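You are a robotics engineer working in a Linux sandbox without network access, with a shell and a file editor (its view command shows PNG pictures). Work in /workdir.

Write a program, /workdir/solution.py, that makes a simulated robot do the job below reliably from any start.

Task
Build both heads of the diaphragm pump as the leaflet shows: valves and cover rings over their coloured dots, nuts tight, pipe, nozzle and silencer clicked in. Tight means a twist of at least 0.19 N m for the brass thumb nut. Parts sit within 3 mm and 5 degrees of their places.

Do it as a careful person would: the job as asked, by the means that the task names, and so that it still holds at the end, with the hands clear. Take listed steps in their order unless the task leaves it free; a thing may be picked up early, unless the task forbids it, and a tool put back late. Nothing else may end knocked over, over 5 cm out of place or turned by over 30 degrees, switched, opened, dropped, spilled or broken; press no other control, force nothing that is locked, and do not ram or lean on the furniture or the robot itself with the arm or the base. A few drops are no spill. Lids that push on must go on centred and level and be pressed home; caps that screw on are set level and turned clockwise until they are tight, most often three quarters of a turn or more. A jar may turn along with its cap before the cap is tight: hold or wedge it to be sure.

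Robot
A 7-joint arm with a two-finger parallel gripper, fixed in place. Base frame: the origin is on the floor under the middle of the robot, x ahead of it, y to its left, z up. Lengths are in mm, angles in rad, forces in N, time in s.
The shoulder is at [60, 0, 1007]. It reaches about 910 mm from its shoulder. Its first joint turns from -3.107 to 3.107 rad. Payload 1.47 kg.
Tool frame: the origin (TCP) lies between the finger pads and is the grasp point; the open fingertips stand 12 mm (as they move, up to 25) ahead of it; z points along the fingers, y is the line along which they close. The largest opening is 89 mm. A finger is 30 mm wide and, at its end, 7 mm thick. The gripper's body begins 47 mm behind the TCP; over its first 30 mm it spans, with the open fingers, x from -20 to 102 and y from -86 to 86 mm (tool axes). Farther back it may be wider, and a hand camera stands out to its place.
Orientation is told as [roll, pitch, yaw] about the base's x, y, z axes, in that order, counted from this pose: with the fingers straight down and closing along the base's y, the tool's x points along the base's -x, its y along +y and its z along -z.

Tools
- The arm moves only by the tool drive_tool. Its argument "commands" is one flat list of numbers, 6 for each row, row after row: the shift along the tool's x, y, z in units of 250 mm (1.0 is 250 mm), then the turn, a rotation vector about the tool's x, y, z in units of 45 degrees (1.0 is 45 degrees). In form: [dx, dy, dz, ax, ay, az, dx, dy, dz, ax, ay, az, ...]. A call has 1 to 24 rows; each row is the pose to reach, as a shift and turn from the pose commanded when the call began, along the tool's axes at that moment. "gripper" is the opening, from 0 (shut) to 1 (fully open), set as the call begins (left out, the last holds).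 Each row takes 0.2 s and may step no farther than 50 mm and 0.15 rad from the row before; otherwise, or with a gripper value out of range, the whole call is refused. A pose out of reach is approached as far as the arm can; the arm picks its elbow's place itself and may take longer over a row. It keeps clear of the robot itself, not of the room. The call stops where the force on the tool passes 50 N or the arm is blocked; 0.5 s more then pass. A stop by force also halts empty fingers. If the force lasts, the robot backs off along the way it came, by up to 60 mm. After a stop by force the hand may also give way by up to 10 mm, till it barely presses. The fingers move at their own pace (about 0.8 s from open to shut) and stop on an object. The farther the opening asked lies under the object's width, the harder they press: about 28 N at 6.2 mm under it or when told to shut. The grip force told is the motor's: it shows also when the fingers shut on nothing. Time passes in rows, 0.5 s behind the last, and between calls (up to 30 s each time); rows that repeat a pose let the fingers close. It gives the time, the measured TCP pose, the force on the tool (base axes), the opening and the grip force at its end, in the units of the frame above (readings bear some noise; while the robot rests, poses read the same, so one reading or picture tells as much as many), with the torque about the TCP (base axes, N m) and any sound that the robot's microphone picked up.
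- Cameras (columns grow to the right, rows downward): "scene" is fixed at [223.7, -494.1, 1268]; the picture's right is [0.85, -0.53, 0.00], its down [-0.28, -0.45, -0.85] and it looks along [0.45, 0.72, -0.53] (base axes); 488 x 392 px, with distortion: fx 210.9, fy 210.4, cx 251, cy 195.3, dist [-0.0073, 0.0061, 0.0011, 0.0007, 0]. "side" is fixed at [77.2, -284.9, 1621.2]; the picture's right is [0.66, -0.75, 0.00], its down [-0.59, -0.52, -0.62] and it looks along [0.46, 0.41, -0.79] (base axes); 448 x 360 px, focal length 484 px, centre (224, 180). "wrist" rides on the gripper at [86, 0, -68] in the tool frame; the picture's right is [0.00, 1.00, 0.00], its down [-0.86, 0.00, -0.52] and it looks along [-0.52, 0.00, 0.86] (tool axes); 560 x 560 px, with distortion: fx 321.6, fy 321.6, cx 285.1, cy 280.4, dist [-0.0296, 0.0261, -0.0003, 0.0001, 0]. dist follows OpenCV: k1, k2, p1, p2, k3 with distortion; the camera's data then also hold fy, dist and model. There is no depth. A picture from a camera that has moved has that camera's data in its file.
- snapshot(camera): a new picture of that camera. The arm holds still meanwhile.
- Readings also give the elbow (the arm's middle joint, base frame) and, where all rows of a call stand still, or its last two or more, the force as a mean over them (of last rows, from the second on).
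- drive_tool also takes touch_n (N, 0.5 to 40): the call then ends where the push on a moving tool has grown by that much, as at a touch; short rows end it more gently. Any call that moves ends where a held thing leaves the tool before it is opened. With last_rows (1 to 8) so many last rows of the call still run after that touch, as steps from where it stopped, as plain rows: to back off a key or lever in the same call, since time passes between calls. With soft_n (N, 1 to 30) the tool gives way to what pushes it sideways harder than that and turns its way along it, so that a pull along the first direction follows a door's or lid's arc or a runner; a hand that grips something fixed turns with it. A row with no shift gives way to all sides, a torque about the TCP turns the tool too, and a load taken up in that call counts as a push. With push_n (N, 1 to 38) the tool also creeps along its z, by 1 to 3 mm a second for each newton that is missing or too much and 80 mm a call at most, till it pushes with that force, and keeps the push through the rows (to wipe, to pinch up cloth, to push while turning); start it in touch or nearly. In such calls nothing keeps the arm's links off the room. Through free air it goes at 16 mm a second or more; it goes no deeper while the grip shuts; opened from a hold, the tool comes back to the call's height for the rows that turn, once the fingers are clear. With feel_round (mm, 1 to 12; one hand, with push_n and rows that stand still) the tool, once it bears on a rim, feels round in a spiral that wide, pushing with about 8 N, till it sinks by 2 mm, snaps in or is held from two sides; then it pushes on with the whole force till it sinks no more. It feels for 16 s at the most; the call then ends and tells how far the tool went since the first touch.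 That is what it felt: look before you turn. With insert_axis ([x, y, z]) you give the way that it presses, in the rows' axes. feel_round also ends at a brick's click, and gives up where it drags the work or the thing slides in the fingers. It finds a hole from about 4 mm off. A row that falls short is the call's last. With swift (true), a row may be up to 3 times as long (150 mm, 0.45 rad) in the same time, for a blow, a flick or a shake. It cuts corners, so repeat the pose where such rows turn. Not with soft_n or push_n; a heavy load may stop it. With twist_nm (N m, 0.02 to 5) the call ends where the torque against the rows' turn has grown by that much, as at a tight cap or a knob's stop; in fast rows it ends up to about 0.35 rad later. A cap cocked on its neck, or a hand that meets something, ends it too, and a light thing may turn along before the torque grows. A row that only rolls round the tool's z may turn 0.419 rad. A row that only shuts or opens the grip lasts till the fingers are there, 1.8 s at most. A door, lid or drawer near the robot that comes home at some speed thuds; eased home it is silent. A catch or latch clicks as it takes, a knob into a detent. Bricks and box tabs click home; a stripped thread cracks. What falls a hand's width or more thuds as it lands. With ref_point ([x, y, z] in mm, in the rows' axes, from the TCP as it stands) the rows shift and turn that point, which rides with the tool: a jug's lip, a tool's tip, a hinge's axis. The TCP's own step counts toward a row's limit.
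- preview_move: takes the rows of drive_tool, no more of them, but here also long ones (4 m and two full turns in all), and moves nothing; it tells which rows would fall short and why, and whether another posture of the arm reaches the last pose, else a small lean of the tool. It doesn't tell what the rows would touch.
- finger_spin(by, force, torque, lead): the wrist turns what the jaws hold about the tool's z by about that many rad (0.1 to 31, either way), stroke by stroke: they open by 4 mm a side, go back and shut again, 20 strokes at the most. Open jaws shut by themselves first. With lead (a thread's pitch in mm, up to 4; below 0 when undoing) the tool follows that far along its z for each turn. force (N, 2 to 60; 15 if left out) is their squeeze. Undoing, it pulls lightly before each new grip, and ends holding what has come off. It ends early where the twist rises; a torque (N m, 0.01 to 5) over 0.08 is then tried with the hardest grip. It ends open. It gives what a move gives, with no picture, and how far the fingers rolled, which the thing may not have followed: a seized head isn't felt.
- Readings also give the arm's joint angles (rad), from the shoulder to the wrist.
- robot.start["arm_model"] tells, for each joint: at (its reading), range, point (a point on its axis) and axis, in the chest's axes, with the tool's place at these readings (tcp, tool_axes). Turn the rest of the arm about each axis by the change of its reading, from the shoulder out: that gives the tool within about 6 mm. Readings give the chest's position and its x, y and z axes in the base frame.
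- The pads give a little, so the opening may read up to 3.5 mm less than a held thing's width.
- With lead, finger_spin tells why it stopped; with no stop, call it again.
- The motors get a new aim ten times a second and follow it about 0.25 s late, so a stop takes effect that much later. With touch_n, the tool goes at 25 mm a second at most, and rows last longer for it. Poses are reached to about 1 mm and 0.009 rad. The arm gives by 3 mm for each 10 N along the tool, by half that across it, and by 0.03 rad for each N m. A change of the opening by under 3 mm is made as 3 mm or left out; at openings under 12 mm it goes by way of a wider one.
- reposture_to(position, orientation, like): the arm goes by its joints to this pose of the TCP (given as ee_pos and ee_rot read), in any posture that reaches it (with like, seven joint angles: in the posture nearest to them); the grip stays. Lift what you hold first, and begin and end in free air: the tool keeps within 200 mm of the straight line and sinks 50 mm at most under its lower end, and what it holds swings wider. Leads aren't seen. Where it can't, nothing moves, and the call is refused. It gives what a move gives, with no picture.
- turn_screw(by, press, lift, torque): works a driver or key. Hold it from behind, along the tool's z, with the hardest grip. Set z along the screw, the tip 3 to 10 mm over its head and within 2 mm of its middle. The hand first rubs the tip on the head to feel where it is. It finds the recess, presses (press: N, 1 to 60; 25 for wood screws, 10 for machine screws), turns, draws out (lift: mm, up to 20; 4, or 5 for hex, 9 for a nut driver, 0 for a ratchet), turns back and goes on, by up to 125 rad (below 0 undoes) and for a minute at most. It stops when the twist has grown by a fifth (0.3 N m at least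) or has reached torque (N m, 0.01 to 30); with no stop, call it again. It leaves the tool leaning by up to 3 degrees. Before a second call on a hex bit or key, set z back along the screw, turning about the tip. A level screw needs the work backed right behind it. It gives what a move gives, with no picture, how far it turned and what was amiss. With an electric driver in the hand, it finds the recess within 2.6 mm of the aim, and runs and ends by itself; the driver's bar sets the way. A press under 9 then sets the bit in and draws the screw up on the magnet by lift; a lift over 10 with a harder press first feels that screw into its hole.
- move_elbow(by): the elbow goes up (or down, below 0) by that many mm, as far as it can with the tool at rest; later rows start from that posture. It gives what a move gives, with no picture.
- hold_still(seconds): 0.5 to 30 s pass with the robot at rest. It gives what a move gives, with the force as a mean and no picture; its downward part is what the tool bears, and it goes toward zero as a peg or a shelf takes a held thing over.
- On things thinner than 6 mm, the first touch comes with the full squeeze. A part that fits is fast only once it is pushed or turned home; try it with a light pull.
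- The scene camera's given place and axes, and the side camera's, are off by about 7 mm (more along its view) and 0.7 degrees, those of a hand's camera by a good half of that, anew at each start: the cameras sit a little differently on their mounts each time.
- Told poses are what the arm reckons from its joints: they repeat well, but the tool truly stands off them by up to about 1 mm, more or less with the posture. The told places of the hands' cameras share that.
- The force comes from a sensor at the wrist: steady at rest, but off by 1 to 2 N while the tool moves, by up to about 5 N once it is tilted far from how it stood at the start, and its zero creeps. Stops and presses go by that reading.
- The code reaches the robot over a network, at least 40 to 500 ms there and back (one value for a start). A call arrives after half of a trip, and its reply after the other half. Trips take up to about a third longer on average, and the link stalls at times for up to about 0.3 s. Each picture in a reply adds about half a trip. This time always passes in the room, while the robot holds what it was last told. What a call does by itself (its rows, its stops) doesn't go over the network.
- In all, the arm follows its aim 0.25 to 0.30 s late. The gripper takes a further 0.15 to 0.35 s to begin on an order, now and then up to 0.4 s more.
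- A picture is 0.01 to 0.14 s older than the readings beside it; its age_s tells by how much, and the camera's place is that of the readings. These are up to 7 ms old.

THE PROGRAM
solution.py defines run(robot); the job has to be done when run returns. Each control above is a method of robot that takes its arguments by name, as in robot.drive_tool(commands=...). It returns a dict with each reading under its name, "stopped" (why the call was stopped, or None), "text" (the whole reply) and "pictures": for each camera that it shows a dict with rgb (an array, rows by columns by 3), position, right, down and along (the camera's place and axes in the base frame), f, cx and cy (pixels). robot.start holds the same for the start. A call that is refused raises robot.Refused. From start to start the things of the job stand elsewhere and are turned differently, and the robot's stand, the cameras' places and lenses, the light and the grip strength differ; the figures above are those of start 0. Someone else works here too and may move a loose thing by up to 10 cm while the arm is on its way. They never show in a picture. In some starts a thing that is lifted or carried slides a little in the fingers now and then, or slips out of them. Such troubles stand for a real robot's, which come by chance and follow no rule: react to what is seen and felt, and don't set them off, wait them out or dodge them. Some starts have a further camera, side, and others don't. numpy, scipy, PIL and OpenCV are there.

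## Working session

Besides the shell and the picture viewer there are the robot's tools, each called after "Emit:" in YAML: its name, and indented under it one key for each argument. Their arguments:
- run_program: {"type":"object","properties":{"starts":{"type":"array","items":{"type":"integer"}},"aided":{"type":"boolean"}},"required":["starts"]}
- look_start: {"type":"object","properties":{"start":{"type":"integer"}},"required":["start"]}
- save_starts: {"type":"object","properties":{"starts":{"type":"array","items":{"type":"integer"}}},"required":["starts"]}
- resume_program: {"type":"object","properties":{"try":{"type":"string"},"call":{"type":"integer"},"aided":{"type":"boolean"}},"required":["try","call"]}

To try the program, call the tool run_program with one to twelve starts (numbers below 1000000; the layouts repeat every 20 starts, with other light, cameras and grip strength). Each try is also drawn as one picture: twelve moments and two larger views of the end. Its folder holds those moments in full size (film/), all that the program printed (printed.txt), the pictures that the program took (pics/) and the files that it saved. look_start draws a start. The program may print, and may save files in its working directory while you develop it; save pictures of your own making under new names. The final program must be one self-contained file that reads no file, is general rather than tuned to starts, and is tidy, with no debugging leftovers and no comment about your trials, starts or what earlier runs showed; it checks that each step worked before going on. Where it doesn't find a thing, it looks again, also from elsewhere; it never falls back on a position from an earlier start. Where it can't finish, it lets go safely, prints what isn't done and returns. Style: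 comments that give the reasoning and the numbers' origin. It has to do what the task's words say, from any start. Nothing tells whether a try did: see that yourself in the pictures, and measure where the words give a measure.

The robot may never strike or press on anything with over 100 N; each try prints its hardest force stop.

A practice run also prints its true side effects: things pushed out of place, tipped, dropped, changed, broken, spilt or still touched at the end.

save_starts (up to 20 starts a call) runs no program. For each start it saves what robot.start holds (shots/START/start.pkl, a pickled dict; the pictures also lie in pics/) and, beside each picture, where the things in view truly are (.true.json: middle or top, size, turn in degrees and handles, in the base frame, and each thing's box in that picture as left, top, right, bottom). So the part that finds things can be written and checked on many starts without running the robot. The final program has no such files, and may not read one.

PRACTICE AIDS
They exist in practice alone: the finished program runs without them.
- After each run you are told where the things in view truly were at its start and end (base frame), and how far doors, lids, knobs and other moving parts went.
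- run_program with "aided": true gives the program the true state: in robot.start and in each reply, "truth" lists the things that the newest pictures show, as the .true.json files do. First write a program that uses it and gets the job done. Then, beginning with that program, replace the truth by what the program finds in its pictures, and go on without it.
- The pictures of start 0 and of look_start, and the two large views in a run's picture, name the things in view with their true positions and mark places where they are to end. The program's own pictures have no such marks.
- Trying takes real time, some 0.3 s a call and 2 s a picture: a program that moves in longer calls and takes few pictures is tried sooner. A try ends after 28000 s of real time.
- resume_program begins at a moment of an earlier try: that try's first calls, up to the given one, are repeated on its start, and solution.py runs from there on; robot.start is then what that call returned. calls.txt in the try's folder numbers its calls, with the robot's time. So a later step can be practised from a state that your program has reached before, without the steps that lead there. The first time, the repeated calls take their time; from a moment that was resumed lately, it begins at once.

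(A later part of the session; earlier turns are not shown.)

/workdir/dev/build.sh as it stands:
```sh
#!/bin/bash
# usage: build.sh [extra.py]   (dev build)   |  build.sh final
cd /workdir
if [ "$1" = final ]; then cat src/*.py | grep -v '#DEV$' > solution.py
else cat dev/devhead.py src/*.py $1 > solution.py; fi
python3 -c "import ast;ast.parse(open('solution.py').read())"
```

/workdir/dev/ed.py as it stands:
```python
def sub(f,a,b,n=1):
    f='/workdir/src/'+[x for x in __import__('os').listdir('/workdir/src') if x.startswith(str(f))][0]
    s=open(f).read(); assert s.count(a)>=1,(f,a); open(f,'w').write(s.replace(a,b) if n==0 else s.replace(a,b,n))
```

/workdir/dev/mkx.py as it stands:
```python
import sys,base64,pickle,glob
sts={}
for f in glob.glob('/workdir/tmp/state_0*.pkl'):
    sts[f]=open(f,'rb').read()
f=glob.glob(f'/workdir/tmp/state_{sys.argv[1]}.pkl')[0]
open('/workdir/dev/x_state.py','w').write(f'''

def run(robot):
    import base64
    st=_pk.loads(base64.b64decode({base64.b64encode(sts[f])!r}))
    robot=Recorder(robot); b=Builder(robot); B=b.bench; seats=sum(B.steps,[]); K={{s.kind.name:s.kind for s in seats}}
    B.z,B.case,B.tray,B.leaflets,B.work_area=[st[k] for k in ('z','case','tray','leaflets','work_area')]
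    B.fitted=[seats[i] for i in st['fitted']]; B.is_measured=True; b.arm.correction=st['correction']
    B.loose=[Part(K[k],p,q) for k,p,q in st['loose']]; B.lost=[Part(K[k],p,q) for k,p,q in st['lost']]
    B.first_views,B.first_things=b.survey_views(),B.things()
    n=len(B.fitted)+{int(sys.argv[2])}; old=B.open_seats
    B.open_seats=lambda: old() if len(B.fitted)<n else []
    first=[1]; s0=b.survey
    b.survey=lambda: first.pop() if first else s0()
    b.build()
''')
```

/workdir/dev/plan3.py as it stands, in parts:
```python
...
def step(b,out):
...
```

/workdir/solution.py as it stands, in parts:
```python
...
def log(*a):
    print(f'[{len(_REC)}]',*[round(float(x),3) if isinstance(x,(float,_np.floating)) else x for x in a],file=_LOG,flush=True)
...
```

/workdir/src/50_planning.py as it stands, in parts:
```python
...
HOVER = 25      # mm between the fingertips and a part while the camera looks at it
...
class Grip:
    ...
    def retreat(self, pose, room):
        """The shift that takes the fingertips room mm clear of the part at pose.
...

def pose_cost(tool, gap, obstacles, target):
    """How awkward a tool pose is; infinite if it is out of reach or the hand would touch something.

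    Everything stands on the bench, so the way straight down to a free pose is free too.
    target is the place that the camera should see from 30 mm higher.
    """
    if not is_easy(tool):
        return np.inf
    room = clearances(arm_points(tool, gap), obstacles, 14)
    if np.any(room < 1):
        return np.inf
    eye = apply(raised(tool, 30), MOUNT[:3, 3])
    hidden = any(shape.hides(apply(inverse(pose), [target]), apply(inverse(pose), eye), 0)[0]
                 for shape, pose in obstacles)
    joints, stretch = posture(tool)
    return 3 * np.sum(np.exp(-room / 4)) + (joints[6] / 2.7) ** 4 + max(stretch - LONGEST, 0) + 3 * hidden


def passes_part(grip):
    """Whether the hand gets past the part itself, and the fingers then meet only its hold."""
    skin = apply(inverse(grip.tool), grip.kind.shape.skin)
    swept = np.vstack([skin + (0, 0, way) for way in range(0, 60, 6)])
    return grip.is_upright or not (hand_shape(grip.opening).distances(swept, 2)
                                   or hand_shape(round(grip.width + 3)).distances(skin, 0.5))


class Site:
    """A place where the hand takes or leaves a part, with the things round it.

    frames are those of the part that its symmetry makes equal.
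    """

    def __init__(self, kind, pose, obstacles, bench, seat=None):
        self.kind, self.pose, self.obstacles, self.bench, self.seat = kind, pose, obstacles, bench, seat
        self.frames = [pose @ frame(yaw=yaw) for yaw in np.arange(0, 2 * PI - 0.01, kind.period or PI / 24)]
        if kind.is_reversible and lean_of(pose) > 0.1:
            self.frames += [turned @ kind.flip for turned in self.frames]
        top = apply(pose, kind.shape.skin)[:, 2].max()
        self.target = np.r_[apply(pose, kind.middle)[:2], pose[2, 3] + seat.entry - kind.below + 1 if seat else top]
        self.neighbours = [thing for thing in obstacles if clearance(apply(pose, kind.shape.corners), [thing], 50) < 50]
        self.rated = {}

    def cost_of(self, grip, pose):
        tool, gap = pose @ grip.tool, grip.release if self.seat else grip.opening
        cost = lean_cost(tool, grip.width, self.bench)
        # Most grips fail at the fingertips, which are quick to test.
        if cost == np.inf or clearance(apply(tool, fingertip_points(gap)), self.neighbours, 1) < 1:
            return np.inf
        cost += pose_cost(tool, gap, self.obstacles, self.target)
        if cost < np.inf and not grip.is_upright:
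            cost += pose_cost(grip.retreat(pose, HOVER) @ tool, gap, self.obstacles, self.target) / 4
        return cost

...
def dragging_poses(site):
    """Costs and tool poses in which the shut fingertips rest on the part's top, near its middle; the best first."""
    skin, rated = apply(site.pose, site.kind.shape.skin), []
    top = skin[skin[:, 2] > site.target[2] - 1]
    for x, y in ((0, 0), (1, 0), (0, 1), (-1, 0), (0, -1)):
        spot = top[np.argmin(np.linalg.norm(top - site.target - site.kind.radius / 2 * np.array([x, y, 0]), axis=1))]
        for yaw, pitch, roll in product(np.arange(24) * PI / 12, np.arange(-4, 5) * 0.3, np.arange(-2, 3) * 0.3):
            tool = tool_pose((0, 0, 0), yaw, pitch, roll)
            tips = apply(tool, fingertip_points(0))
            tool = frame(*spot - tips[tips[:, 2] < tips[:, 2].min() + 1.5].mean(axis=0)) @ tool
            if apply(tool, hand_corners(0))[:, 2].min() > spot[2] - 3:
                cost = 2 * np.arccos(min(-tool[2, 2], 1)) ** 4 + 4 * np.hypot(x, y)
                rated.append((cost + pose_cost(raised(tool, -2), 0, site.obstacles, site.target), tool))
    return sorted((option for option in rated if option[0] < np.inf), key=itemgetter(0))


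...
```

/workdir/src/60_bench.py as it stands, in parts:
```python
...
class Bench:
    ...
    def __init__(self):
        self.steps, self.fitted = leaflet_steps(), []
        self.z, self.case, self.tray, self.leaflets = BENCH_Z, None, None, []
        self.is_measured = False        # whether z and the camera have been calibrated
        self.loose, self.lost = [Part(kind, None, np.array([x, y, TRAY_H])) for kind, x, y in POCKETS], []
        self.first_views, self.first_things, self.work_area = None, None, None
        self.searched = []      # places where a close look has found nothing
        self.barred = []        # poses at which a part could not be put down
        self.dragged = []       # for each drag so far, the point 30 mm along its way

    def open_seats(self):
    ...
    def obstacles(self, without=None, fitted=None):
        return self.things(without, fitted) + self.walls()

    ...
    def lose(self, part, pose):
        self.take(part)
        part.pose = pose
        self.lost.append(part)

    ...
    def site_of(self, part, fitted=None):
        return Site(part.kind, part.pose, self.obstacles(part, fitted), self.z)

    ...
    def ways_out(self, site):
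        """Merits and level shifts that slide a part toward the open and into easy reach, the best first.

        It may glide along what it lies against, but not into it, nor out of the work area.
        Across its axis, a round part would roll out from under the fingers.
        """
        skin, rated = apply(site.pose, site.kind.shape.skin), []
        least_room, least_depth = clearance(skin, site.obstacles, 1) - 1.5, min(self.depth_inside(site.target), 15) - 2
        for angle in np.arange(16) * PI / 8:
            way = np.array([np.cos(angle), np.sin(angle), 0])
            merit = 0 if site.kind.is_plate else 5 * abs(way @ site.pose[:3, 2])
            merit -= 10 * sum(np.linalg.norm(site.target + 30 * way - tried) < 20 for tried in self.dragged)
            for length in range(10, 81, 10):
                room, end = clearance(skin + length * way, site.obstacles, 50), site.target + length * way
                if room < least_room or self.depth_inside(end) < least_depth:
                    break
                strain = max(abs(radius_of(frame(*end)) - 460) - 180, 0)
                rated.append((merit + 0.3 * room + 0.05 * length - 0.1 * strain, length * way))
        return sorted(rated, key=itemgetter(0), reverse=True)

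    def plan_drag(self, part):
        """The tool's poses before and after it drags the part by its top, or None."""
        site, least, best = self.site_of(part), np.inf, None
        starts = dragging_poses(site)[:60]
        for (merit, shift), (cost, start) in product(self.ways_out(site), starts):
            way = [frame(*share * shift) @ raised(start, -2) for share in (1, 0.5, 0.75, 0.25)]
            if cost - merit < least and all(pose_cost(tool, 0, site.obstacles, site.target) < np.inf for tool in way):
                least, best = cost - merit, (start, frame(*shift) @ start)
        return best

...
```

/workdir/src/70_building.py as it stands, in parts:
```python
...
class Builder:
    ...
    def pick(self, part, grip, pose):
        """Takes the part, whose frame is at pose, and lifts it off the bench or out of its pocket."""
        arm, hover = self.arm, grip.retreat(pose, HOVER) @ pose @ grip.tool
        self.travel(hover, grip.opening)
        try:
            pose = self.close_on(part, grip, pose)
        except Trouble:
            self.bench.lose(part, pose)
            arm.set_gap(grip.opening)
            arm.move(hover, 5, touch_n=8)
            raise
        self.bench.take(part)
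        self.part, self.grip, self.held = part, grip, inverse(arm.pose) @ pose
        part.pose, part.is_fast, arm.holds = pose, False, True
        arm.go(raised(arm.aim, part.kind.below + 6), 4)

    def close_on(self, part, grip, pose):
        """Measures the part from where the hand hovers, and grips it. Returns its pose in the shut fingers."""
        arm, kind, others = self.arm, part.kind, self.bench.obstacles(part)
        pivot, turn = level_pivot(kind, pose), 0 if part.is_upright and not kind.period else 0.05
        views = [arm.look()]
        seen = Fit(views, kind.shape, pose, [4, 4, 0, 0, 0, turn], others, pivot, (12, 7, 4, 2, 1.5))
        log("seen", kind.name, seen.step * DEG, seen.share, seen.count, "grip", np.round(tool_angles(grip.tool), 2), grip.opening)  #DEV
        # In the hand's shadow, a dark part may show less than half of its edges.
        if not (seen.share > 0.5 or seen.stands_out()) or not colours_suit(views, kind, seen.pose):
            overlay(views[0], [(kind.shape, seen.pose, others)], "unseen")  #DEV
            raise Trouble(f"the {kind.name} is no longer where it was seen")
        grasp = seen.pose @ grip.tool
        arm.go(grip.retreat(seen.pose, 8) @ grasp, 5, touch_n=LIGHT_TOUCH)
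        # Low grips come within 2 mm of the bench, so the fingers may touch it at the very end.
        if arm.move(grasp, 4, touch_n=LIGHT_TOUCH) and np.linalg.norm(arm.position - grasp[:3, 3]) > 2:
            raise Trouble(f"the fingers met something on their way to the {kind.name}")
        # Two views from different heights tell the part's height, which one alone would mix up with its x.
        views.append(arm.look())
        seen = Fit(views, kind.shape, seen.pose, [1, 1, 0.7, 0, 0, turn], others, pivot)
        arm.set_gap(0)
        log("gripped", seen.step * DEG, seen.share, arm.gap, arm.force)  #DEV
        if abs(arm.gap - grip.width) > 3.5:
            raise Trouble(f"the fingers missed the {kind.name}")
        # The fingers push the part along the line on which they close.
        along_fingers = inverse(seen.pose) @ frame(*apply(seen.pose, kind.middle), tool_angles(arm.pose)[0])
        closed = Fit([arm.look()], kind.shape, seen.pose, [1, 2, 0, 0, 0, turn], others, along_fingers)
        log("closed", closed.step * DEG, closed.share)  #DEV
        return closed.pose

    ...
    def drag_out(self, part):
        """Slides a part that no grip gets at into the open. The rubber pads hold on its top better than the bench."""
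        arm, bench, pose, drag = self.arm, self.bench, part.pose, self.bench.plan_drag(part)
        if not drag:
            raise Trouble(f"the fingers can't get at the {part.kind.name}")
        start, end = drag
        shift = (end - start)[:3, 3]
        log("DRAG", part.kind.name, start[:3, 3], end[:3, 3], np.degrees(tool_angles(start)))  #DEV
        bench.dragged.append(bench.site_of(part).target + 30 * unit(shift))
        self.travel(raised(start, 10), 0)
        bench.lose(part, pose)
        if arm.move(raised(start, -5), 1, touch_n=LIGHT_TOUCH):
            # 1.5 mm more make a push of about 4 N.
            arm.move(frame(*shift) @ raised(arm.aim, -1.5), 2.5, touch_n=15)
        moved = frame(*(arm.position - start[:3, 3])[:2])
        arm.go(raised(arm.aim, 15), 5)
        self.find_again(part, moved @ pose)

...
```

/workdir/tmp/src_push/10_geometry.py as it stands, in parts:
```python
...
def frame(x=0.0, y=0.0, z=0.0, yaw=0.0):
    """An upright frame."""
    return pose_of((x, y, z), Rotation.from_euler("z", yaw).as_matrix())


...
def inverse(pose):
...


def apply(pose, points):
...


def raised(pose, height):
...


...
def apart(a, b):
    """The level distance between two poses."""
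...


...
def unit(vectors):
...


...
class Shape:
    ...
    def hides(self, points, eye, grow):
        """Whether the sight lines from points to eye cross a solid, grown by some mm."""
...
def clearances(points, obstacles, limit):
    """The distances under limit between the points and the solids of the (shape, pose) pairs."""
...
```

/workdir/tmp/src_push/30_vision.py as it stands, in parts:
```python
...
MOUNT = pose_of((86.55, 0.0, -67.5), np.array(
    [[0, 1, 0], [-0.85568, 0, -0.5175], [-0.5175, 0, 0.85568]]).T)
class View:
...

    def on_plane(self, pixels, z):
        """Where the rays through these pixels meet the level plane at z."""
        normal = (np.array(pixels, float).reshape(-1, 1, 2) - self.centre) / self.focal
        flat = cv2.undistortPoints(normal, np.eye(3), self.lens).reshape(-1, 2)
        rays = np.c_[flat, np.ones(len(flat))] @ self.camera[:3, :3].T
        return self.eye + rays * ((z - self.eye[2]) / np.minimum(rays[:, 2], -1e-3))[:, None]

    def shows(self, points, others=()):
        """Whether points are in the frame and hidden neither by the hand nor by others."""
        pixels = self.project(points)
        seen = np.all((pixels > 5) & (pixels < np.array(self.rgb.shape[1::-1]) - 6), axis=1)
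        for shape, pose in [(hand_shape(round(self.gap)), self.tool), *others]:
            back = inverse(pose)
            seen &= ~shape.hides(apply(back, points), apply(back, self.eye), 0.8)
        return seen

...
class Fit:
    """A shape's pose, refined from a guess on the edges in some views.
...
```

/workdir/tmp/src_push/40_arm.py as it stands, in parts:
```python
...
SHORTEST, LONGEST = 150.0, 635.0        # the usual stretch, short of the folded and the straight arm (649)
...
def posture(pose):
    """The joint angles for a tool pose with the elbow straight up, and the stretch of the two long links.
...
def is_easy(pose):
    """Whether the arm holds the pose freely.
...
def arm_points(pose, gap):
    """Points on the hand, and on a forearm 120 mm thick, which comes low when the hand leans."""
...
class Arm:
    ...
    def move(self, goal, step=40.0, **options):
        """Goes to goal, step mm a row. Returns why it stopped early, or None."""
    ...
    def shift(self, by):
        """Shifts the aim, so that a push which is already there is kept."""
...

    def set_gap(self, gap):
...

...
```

```bash
cd /workdir && python3 - <<'EOF'
import sys; sys.path.insert(0,'/workdir/dev')
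from ed import sub
sub(70,'''            # 1.5 mm more make a push of about 4 N.
            arm.move(frame(*shift) @ raised(arm.aim, -1.5), 2.5, touch_n=15)
''','''            # 3 mm more make a push of about 8 N, twice a cover's weight.
            arm.shift((0, 0, -3))
            arm.move(frame(*shift) @ arm.aim, 2.5, touch_n=15)
''')
sub(70,'''        bench.dragged.append(bench.site_of(part).target + 30 * unit(shift))
''','''        bench.spent.append(start)
''')
sub(70,'''        except Trouble:
            self.bench.lose(part, pose)
            arm.set_gap(grip.opening)''','''        except Trouble:
            self.bench.lose(part, pose)
            self.bench.spent.append(pose @ grip.tool)
            arm.set_gap(grip.opening)''')
sub(70,'''        seen = Fit(views, kind.shape, pose, [4, 4, 0, 0, 0, turn], others, pivot, (12, 7, 4, 2, 1.5))
''','''        # The arm's height is off by up to a millimetre, which shows where the camera looks from the side.
        seen = max((Fit(views, kind.shape, pose, [4, 4, sag, 0, 0, turn], others, pivot, (12, 7, 4, 2, 1.5))
                    for sag in (0, 0.3)), key=lambda fit: fit.share - 0.15 * abs(fit.step[2]))
''')
sub(60,'''        self.dragged = []       # for each drag so far, the point 30 mm along its way
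''','''        self.spent = []         # tool poses in which a grip has failed, or a drag has been tried
''')
sub(60,'''            merit -= 10 * sum(np.linalg.norm(site.target + 30 * way - tried) < 20 for tried in self.dragged)
''','')
sub(60,"return Site(part.kind, part.pose, self.obstacles(part, fitted), self.z)","return Site(part.kind, part.pose, self.obstacles(part, fitted), self.z, spent=self.spent)")
sub(50,'''    frames are those of the part that its symmetry makes equal.
    """

    def __init__(self, kind, pose, obstacles, bench, seat=None):
        self.kind, self.pose, self.obstacles, self.bench, self.seat = kind, pose, obstacles, bench, seat
''','''    frames are those of the part that its symmetry makes equal, spent the tool poses that have been tried.
    """

    def __init__(self, kind, pose, obstacles, bench, seat=None, spent=()):
        self.kind, self.pose, self.obstacles, self.bench = kind, pose, obstacles, bench
        self.seat, self.spent = seat, spent
''')
sub(50,'''    def cost_of(self, grip, pose):
''','''    def pose_cost(self, tool, gap):
        """What has been tried here before is tried again only for want of anything else."""
        tries = sum(apart(tool, other) < 20 and np.abs(tool - other)[:3, :3].max() < 0.35 for other in self.spent)
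        return pose_cost(tool, gap, self.obstacles, self.target) + 8 * tries

    def cost_of(self, grip, pose):
''')
sub(50,"cost += pose_cost(tool, gap, self.obstacles, self.target)\n","cost += self.pose_cost(tool, gap)\n")
sub(50,"cost += pose_cost(grip.retreat(pose, HOVER) @ tool, gap, self.obstacles, self.target) / 4","cost += self.pose_cost(grip.retreat(pose, HOVER) @ tool, gap) / 4")
sub(50,"rated.append((cost + pose_cost(raised(tool, -2), 0, site.obstacles, site.target), tool))","rated.append((cost + site.pose_cost(raised(tool, -2), 0), tool))")
sub(60,"all(pose_cost(tool, 0, site.obstacles, site.target) < np.inf for tool in way)","all(site.pose_cost(tool, 0) < np.inf for tool in way)")
# fold the free function into the method
p='/workdir/src/50_planning.py'; s=open(p).read()
a=s.index('def pose_cost(tool, gap, obstacles, target)'); b=s.index('def passes_part')
s=s[:a]+s[b:]
a=s.index('    def pose_cost(self'); b=s.index('    def cost_of')
s=s[:a]+'''    def pose_cost(self, tool, gap):
        """How awkward a tool pose is; infinite if it is out of reach or the hand would touch something.

        Everything stands on the bench, so the way straight down to a free pose is free too.
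        The camera should see the target from 30 mm higher, and a spent pose is a last resort.
        """
        if not is_easy(tool):
            return np.inf
        room = clearances(arm_points(tool, gap), self.obstacles, 14)
        if np.any(room < 1):
            return np.inf
        eye = apply(raised(tool, 30), MOUNT[:3, 3])
        hidden = any(shape.hides(apply(inverse(pose), [self.target]), apply(inverse(pose), eye), 0)[0]
                     for shape, pose in self.obstacles)
        tries = sum(apart(tool, other) < 20 and np.abs(tool - other)[:3, :3].max() < 0.35 for other in self.spent)
        joints, stretch = posture(tool)
        strain = (joints[6] / 2.7) ** 4 + max(stretch - LONGEST, 0)
        return 3 * np.sum(np.exp(-room / 4)) + strain + 3 * hidden + 8 * tries

'''+s[b:]
open(p,'w').write(s)
EOF
grep -n "pose_cost" src/*.py | cut -c1-160; python3 dev/mkx.py 028_start218_563 1 && dev/build.sh dev/x_state.py
```

```text
src/50_planning.py:100:    def pose_cost(self, tool, gap):
src/50_planning.py:125:        cost += self.pose_cost(tool, gap)
src/50_planning.py:127:            cost += self.pose_cost(grip.retreat(pose, HOVER) @ tool, gap) / 4
src/50_planning.py:149:                rated.append((cost + site.pose_cost(raised(tool, -2), 0), tool))
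src/60_bench.py:304:            if cost - merit < least and all(site.pose_cost(tool, 0) < np.inf for tool in way):
```

Emit:
resume_program:
  try: "028_start218"
  call: 563

```text
start 218: the program ran to its end; ended at 1268 s after 167 calls; force stops 0; side effects: none; picture: runs/031_start218/film.png
truly, at the start (base frame, mm): pump crankcase middle [671.0, 311.0, 784.0], turned -46.0 degrees; black diaphragm middle [474.0, 555.0, 736.0], turned -45.0 degrees; cream valve block middle [664.0, 83.0, 732.0], turned -23.0 degrees; green check valve middle [277.0, 439.0, 730.0], turned 127.0 degrees; red check valve middle [577.0, 379.0, 730.0], turned 68.0 degrees; blue head cover middle [794.0, 38.0, 734.0], turned -45.0 degrees; black diaphragm middle [520.0, 510.0, 736.0], turned -45.0 degrees; cream valve block middle [504.0, 222.0, 732.0], turned 61.0 degrees; green check valve middle [431.0, 286.0, 730.0], turned -118.0 degrees; red check valve middle [243.0, 412.0, 730.0], turned -53.0 degrees; silver head cover middle [816.0, 255.0, 734.0], turned -32.0 degrees; brass thumb nut middle [408.0, 346.0, 727.0], turned -57.0 degrees; brass thumb nut middle [292.0, 485.0, 727.0], turned -41.0 degrees; brass thumb nut middle [644.0, 484.0, 727.0], turned -81.0 degrees; brass thumb nut middle [384.0, 567.0, 727.0], turned -122.0 degrees; copper bridge pipe middle [494.0, 457.0, 751.0], turned -45.0 degrees
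truly, at the end (base frame, mm): pump crankcase middle [671.0, 311.0, 784.0], turned -46.0 degrees; cream valve block middle [673.0, 237.0, 798.0], turned -47.0 degrees; blue head cover middle [597.0, 316.0, 824.0], turned -47.0 degrees; cream valve block middle [597.0, 316.0, 798.0], turned 134.0 degrees; green check valve middle [664.0, 247.0, 811.0], turned -102.0 degrees; red check valve middle [683.0, 227.0, 811.0], turned -170.0 degrees; silver head cover middle [673.0, 237.0, 824.0], turned -45.0 degrees; brass thumb nut middle [408.0, 346.0, 727.0], turned -57.0 degrees; brass thumb nut middle [292.0, 485.0, 727.0], turned -41.0 degrees; brass thumb nut middle [644.0, 484.0, 727.0], turned -81.0 degrees; brass thumb nut middle [384.0, 567.0, 727.0], turned -122.0 degrees; copper bridge pipe middle [494.0, 457.0, 751.0], turned -45.0 degrees; green inlet nozzle middle [562.0, 467.0, 747.0], turned -45.0 degrees; red exhaust silencer middle [435.0, 515.0, 752.0], turned -45.0 degrees; diaphragm pump leaflet middle [801.0, 528.0, 853.0], turned -43.0 degrees; grey parts holder middle [498.0, 491.0, 728.0], turned -45.0 degrees
Not done: the thumb nut at (-55, -36) on the crankcase.
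Not done: the thumb nut at (-55, 36) on the crankcase.
Not done: the thumb nut at (55, -36) on the crankcase.
Not done: the thumb nut at (55, 36) on the crankcase.
Not done: the pipe at (0, 0) on the crankcase.
Not done: the nozzle at (-69, 0) on the crankcase.
Not done: the silencer at (69, 0) on the crankcase.
```

```bash
cd /workdir && grep -v "offset\|swing\|candidate\|check\|leaflet" runs/031_start218/log.txt | cut -c1-220 | grep -A6 "DRAG" | head -30; grep "EXAMINED\|ASIDE\|PART\|TROUBLE\|seen\|SEATED" runs/031_start218/log.txt | cut -c1-200; ls tmp/state_*; python3 dev/mkx.py 027_start193_455 1 && dev/build.sh dev/x_state.py
```

```text
[28] DRAG silver cover [774.78 261.96 772.25] [805.39 188.05 772.25] [165.     0.   -34.38]
[29]    drive 1 {'gripper': 0.0} [ 450.23  418.12 1087.48] [-0.17  1.13  0.  ] [-0.4  1.6  0.2] 0.0 [ 0.04  1.99 -0.01] 
[37]    drive 7 {'touch_n': 6.0} [774.67 262.17 782.47] [-0.11  0.21  0.22] [-0.6  1.6 -0.5] 0.0 [0.04 0.99 0.08] 
[38]    drive 16 {'touch_n': 4.5} [775.37 261.57 771.67] [ 0.59 -0.39  4.42] [-0.8  1.6  0.1] 0.0 [0.04 0.97 0.07] stopped in row 15: TOUCH
[39]    drive 2 {} [775.87 261.57 771.57] [0.5 0.  2.9] [-2.4  1.   3.2] 0.0 [0.04 0.97 0.07] 
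[40]    drive 22 {'touch_n': 15} [795.57 213.17 771.67] [-0.85  2.41  3.  ] [-2.   3.2  3.4] 0.0 [0.04 0.83 0.04] 
[41]    drive 11 {'touch_n': 15} [805.67 188.37 771.67] [-0.31  0.71  3.  ] [-0.9  1.9  2.8] 0.0 [0.04 0.72 0.05] 
[84] EXAMINED silver cover [809.08 218.83 720.21] [805.97 226.46 734.21] 0.0 0.876 1813 5 True
[84] ASIDE silver cover [805.97 226.46] [680. 100.] [0. 0.]
[102] seen silver cover [-0.05 -0.79  0.    0.    0.    0.  ] 0.851 365 grip [-1.57  0.45  0.12] 68
[126] PART silver cover [55.   0.  90.2] 1.518 1193.2
[133] seen silver cover [-0.27  0.42  0.    0.    0.    0.15] 0.819 365 grip [-1.57  0.    0.  ] 68
[166] SEATED silver cover [-0.28  1.29] -1.217 0.78 336
tmp/state_027_start192_959.pkl
tmp/state_027_start193_455.pkl
tmp/state_028_start218_563.pkl
```

Emit:
resume_program:
  try: "027_start193"
  call: 455

```text
start 193: the program ran to its end; ended at 1381 s after 272 calls; force stops 0; side effects: none; picture: runs/032_start193/film.png
truly, at the start (base frame, mm): pump crankcase middle [534.0, -80.0, 784.0], turned -180.0 degrees; black diaphragm middle [599.0, 234.0, 736.0], turned -84.0 degrees; cream valve block middle [378.0, -223.0, 732.0], turned 60.0 degrees; green check valve middle [355.0, 202.0, 730.0], turned -127.0 degrees; red check valve middle [383.0, -30.0, 730.0], turned -93.0 degrees; blue head cover middle [557.0, -363.0, 734.0], turned -74.0 degrees; black diaphragm middle [606.0, 171.0, 736.0], turned -84.0 degrees; cream valve block middle [433.0, -353.0, 732.0], turned 80.0 degrees; green check valve middle [684.0, 282.0, 730.0], turned 85.0 degrees; red check valve middle [489.0, 144.0, 730.0], turned -86.0 degrees; silver head cover middle [586.0, -248.0, 734.0], turned -110.0 degrees; brass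 thumb nut middle [483.0, 199.0, 727.0], turned 1.0 degrees; brass thumb nut middle [406.0, 130.0, 727.0], turned 104.0 degrees; brass thumb nut middle [431.0, 208.0, 727.0], turned -1.0 degrees; brass thumb nut middle [396.0, 29.0, 727.0], turned -8.0 degrees; copper bridge pipe middle [553.0, 146.0, 751.0], turned -84.0 degrees
truly, at the end (base frame, mm): pump crankcase middle [534.0, -80.0, 784.0], turned -180.0 degrees; black diaphragm middle [589.0, -29.0, 785.0], turned 179.0 degrees; cream valve block middle [479.0, -29.0, 798.0], turned 1.0 degrees; green check valve middle [602.0, -30.0, 811.0], turned 160.0 degrees; red check valve middle [465.0, -30.0, 811.0], turned 178.0 degrees; blue head cover middle [557.0, -363.0, 734.0], turned -74.0 degrees; black diaphragm middle [479.0, -29.0, 785.0], turned -164.0 degrees; cream valve block middle [589.0, -30.0, 798.0], turned 1.0 degrees; green check valve middle [684.0, 282.0, 730.0], turned 85.0 degrees; red check valve middle [574.0, -30.0, 811.0], turned 169.0 degrees; silver head cover middle [586.0, -248.0, 734.0], turned -110.0 degrees; brass thumb nut middle [483.0, 199.0, 727.0], turned 1.0 degrees; brass thumb nut middle [406.0, 130.0, 727.0], turned 104.0 degrees; brass thumb nut middle [431.0, 208.0, 727.0], turned -1.0 degrees; brass thumb nut middle [396.0, 29.0, 727.0], turned -8.0 degrees; copper bridge pipe middle [553.0, 146.0, 751.0], turned -84.0 degrees
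Trouble: the green valve did not stay where it was put. Looking again.
Not done: the green valve at (41, 0) on the crankcase.
Not done: the blue cover at (-55, 0) on the crankcase.
Not done: the silver cover at (55, 0) on the crankcase.
Not done: the thumb nut at (-55, -36) on the crankcase.
Not done: the thumb nut at (-55, 36) on the crankcase.
Not done: the thumb nut at (55, -36) on the crankcase.
Not done: the thumb nut at (55, 36) on the crankcase.
Not done: the pipe at (0, 0) on the crankcase.
Not done: the nozzle at (-69, 0) on the crankcase.
Not done: the silencer at (69, 0) on the crankcase.
```

```bash
cd /workdir && grep -v "offset\|swing\|candidate\|check\|leaflet" runs/032_start193/log.txt | cut -c1-220 | grep -A8 "DRAG" | head -30; grep "EXAMINED\|ASIDE\|PART\|TROUBLE\|seen\|SEATED\|likely" runs/032_start193/log.txt | cut -c1-200; python3 dev/mkx.py 027_start192_959 1 && dev/build.sh dev/x_state.py
```

```text
[28] DRAG green valve [537.71  43.73 758.34] [463.8   74.34 758.34] [165.     0.    17.19]
[29]    drive 1 {'gripper': 0.0} [ 450.44  418.14 1088.2 ] [-0.65  1.1   0.22] [-0.2  0.6  0. ] 0.0 [ 0.03  1.99 -0.01] 
[38]    drive 8 {'touch_n': 6.0} [537.9   44.04 768.35] [0.18 0.32 0.01] [0.2 0.5 0. ] 0.0 [-0.04  2.08  0.72] 
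[39]    drive 16 {'touch_n': 4.5} [537.8   43.94 758.75] [0.08 0.22 5.41] [0.3 0.5 0.5] 0.0 [-0.04  2.08  0.73] stopped in row 14: TOUCH
[40]    drive 2 {} [538.8   44.94 758.45] [1.  1.  2.7] [-1.   1.2  6. ] 0.0 [-0.04  2.08  0.73] 
[41]    drive 22 {'touch_n': 15} [487.2   64.84 755.65] [ 0.21 -0.15 -0.1 ] [0.3 0.6 0.1] 0.0 [-0.03  2.25  0.82] 
[42]    drive 12 {'touch_n': 15} [464.2   74.54 755.45] [ 0.31 -0.01 -0.3 ] [0.1 0.5 0.2] 0.0 [-0.02  2.32  0.86] 
[43]    drive 4 {} [463.5   74.64 770.85] [-0.39  0.09  0.1 ] [0.3 0.6 0. ] 0.0 [-0.02  2.32  0.84] 
[44]    drive 6 {} [463.8   74.74 893.55] [-0.09  0.19 -0.05] [0.4 0.6 0.1] 0.0 [0.01 2.24 0.73] 
[82] EXAMINED green valve [465.21  74.03 720.33] [490.79  78.57 736.83] 48.911 0.159 1030 5 False
[82] TROUBLE the green valve did not stay where it was put
[111]    likely green valve [(0.73, [502.0, 70.0, 720.0]), (0.48, [502.0, 71.0, 720.0]), (0.3, [465.0, 74.0, 720.0]), (0.09, [520.0, -72.0, 787.0]), (0.08, [612.0, 106.0, 771.0])]
[152] EXAMINED green valve [502.    70.   720.33] [502.94  70.3  726.97] 90.0 0.822 758 5 True
[152] ASIDE green valve [507.83  61.58] [ 440.   -261.99] [90.   11.46]
[162] seen green valve [ 0.2  0.1  0.  -0.   0.  -0.5] 0.835 199 grip [ 1.57 -0.68  0.  ] 26
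[230] EXAMINED green valve [ 440.05 -259.77  720.33] [ 439.89 -261.24  730.33] 0.0 0.838 981 5 True
[230] PART green valve [-69.    0.   80.7] 2.913 1301.7
[238] seen green valve [-0.    0.35  0.   -0.    0.    0.  ] 0.811 199 grip [1.57 0.   0.  ] 26
[270] SEATED green valve [ 0.12 -0.07] 0.816 0.855 133
```

Emit:
resume_program:
  try: "027_start192"
  call: 959

```text
start 192: the program ran to its end; ended at 2693 s after 170 calls; force stops 0; side effects: none; picture: runs/033_start192/film.png
truly, at the start (base frame, mm): pump crankcase middle [580.0, 37.0, 784.0], turned 78.0 degrees; black diaphragm middle [661.0, 318.0, 736.0], turned -108.0 degrees; cream valve block middle [401.0, -135.0, 732.0], turned 129.0 degrees; green check valve middle [540.0, 430.0, 730.0], turned 128.0 degrees; red check valve middle [497.0, 231.0, 730.0], turned -128.0 degrees; blue head cover middle [623.0, -213.0, 734.0], turned -102.0 degrees; black diaphragm middle [641.0, 257.0, 736.0], turned -108.0 degrees; cream valve block middle [446.0, -241.0, 732.0], turned -69.0 degrees; green check valve middle [704.0, 411.0, 730.0], turned -156.0 degrees; red check valve middle [414.0, 256.0, 730.0], turned -170.0 degrees; silver head cover middle [545.0, -129.0, 734.0], turned -90.0 degrees; brass thumb nut middle [802.0, 308.0, 727.0], turned -3.0 degrees; brass thumb nut middle [496.0, 429.0, 727.0], turned 86.0 degrees; brass thumb nut middle [450.0, 214.0, 727.0], turned 109.0 degrees; brass thumb nut middle [398.0, 306.0, 727.0], turned -163.0 degrees; copper bridge pipe middle [583.0, 255.0, 751.0], turned -108.0 degrees
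truly, at the end (base frame, mm): pump crankcase middle [580.0, 37.0, 784.0], turned 78.0 degrees; black diaphragm middle [617.0, -27.0, 785.0], turned -117.0 degrees; cream valve block middle [618.0, -27.0, 798.0], turned 78.0 degrees; green check valve middle [615.0, -41.0, 811.0], turned -168.0 degrees; red check valve middle [621.0, -13.0, 811.0], turned -170.0 degrees; blue head cover middle [618.0, -27.0, 824.0], turned 78.0 degrees; black diaphragm middle [640.0, 81.0, 785.0], turned -87.0 degrees; cream valve block middle [640.0, 81.0, 798.0], turned -102.0 degrees; green check valve middle [637.0, 67.0, 811.0], turned -140.0 degrees; red check valve middle [643.0, 95.0, 811.0], turned 152.0 degrees; silver head cover middle [640.0, 81.0, 824.0], turned 78.0 degrees; brass thumb nut middle [652.0, -34.0, 845.0], turned 85.0 degrees; brass thumb nut middle [605.0, 88.0, 845.0], turned 2.0 degrees; brass thumb nut middle [675.0, 73.0, 845.0], turned 69.0 degrees; brass thumb nut middle [582.0, -20.0, 845.0], turned 147.0 degrees; copper bridge pipe middle [583.0, 256.0, 751.0], turned -107.0 degrees
Not done: the pipe at (0, 0) on the crankcase.
Not done: the nozzle at (-69, 0) on the crankcase.
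Not done: the silencer at (69, 0) on the crankcase.
```

```bash
cd /workdir && grep -v "offset\|swing\|candidate\|check\|leaflet" runs/033_start192/log.txt | cut -c1-220 | grep -A7 "DRAG" | head -30; grep "EXAMINED\|ASIDE\|PART\|TROUBLE\|seen\|SEATED\|likely" runs/033_start192/log.txt | cut -c1-200; grep -n "def drag_out" -A24 src/70_building.py
```

```text
[27] ASIDE thumb nut [802.19 305.73] [ 540. -160.] [0. 0.]
[40] seen thumb nut [ 0.19  0.33 -0.   -0.   -0.    0.  ] 0.838 117 grip [1.57 0.9  0.  ] 37
[122] EXAMINED thumb nut [ 540.36 -159.22  720.5 ] [ 539.72 -158.7   727.95] 0.0 0.828 673 5 True
[122] PART thumb nut [-55.  -35.5 118.2] 1.064 2440.5
[130] seen thumb nut [-0.16  0.14  0.13  0.   -0.   -0.  ] 0.828 135 grip [1.57 0.   0.  ] 37
[160] SEATED thumb nut [-0.22 -0.05] 6.096 0.978 135
[169] SEATED thumb nut [-0.25 -0.17] 0.318 0.955 126
327:    def drag_out(self, part):
328-        """Slides a part that no grip gets at into the open. The rubber pads hold on its top better than the bench."""
329-        arm, bench, pose, drag = self.arm, self.bench, part.pose, self.bench.plan_drag(part)
330-        if not drag:
331-            raise Trouble(f"the fingers can't get at the {part.kind.name}")
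332-        start, end = drag
333-        shift = (end - start)[:3, 3]
334-        log("DRAG", part.kind.name, start[:3, 3], end[:3, 3], np.degrees(tool_angles(start)))  #DEV
335-        bench.spent.append(start)
336-        self.travel(raised(start, 10), 0)
337-        bench.lose(part, pose)
338-        if arm.move(raised(start, -5), 1, touch_n=LIGHT_TOUCH):
339-            # 3 mm more make a push of about 8 N, twice a cover's weight.
340-            arm.shift((0, 0, -3))
341-            arm.move(frame(*shift) @ arm.aim, 2.5, touch_n=15)
342-        moved = frame(*(arm.position - start[:3, 3])[:2])
343-        arm.go(raised(arm.aim, 15), 5)
344-        self.find_again(part, moved @ pose)
345-
346-    def find_again(self, part, pose):
347-        """Measures a part that has been left at about that pose."""
348-        self.bench.lose(part, pose)
349-        if not self.examine(part, foot_of(part.kind, pose)):
350-            raise Trouble(f"the {part.kind.name} did not stay where it was put")
351-
```

```bash
cd /workdir && python3 - <<'EOF'
import sys; sys.path.insert(0,'/workdir/dev')
from ed import sub
sub(70,'"""Slides a part that no grip gets at into the open. The rubber pads hold on its top better than the bench."""','"""Slides a part that no grip gets at into the open; it slips on the bench sooner than under the fingertips."""')
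sub(70,"# 3 mm more make a push of about 8 N, twice a cover's weight.","# 3 mm more make a push of 3 to 6 N, which is enough to take a cover along.")
EOF
cat src/*.py | grep -v '#DEV$' | awk 'length>120'; dev/build.sh final; python3 - <<'EOF'
import ast,re,collections
s=open('/workdir/solution.py').read(); t=ast.parse(s)
names=[n.name for n in ast.walk(t) if isinstance(n,(ast.FunctionDef,ast.ClassDef))]+[x.id for n in t.body if isinstance(n,ast.Assign) for tt in n.targets for x in ast.walk(tt) if isinstance(x,ast.Name)]
print('used once only:',[n for n in set(names) if len(re.findall(r'\b'+n+r'\b',s))<2])
attrs=collections.Counter(re.findall(r'\.(\w+)',s)); print('attrs once:',[a for a in set(re.findall(r'self\.(\w+)',s)) if attrs[a]<2])
print(len(s.split('\n')),'lines', [w for w in ('log(','overlay','DEV','open(','Recorder','truth') if w in s])
EOF
cp -r src tmp/src_034; dev/build.sh; grep -n "def ways_out" -A32 src/60_bench.py
```

```text
used once only: ['run', 'on_plane']
attrs once: ['leave_off', 'free_spots', 'find_edges', 'move_aside', 'do_next', 'tighten', 'survey_views', 'survey', 'free_the_hand', 'fit_part', 'calibrate', 'look_round', 'close_on', 'drag_out', 'corners_to', 'ways_out', 'press_from_above', 'reconcile', 'lower_into']
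2199 lines ['log(']
279:    def ways_out(self, site):
280-        """Merits and level shifts that slide a part toward the open and into easy reach, the best first.
281-
282-        It may glide along what it lies against, but not into it, nor out of the work area.
283-        Across its axis, a round part would roll out from under the fingers.
284-        """
285-        skin, rated = apply(site.pose, site.kind.shape.skin), []
286-        least_room, least_depth = clearance(skin, site.obstacles, 1) - 1.5, min(self.depth_inside(site.target), 15) - 2
287-        for angle in np.arange(16) * PI / 8:
288-            way = np.array([np.cos(angle), np.sin(angle), 0])
289-            merit = 0 if site.kind.is_plate else 5 * abs(way @ site.pose[:3, 2])
290-            for length in range(10, 81, 10):
291-                room, end = clearance(skin + length * way, site.obstacles, 50), site.target + length * way
292-                if room < least_room or self.depth_inside(end) < least_depth:
293-                    break
294-                strain = max(abs(radius_of(frame(*end)) - 460) - 180, 0)
295-                rated.append((merit + 0.3 * room + 0.05 * length - 0.1 * strain, length * way))
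296-        return sorted(rated, key=itemgetter(0), reverse=True)
297-
298-    def plan_drag(self, part):
299-        """The tool's poses before and after it drags the part by its top, or None."""
300-        site, least, best = self.site_of(part), np.inf, None
301-        starts = dragging_poses(site)[:60]
302-        for (merit, shift), (cost, start) in product(self.ways_out(site), starts):
303-            way = [frame(*share * shift) @ raised(start, -2) for share in (1, 0.5, 0.75, 0.25)]
304-            if cost - merit < least and all(site.pose_cost(tool, 0) < np.inf for tool in way):
305-                least, best = cost - merit, (start, frame(*shift) @ start)
306-        return best
307-
308-    def neighbours(self, part):
309-        """The loose parts that may keep the fingers off it, the nearest first."""
310-        skin = apply(part.pose, part.kind.shape.skin)
311-        rated = [(clearance(skin, [(other.kind.shape, other.pose)], 40), other) for other in self.loose]
```

```bash
cd /workdir && python3 - <<'EOF'
p='src/30_vision.py'; s=open(p).read()
a=s.index('    def on_plane'); b=s.index('    def shows')
open(p,'w').write(s[:a]+s[b:])
EOF
rm -rf tmp/src_034; cp -r src tmp/src_034; dev/build.sh; grep -c on_plane solution.py; df -h /workdir | tail -1
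```

```text
0
/dev/vda        252G  8.9G   73G  11% /
```

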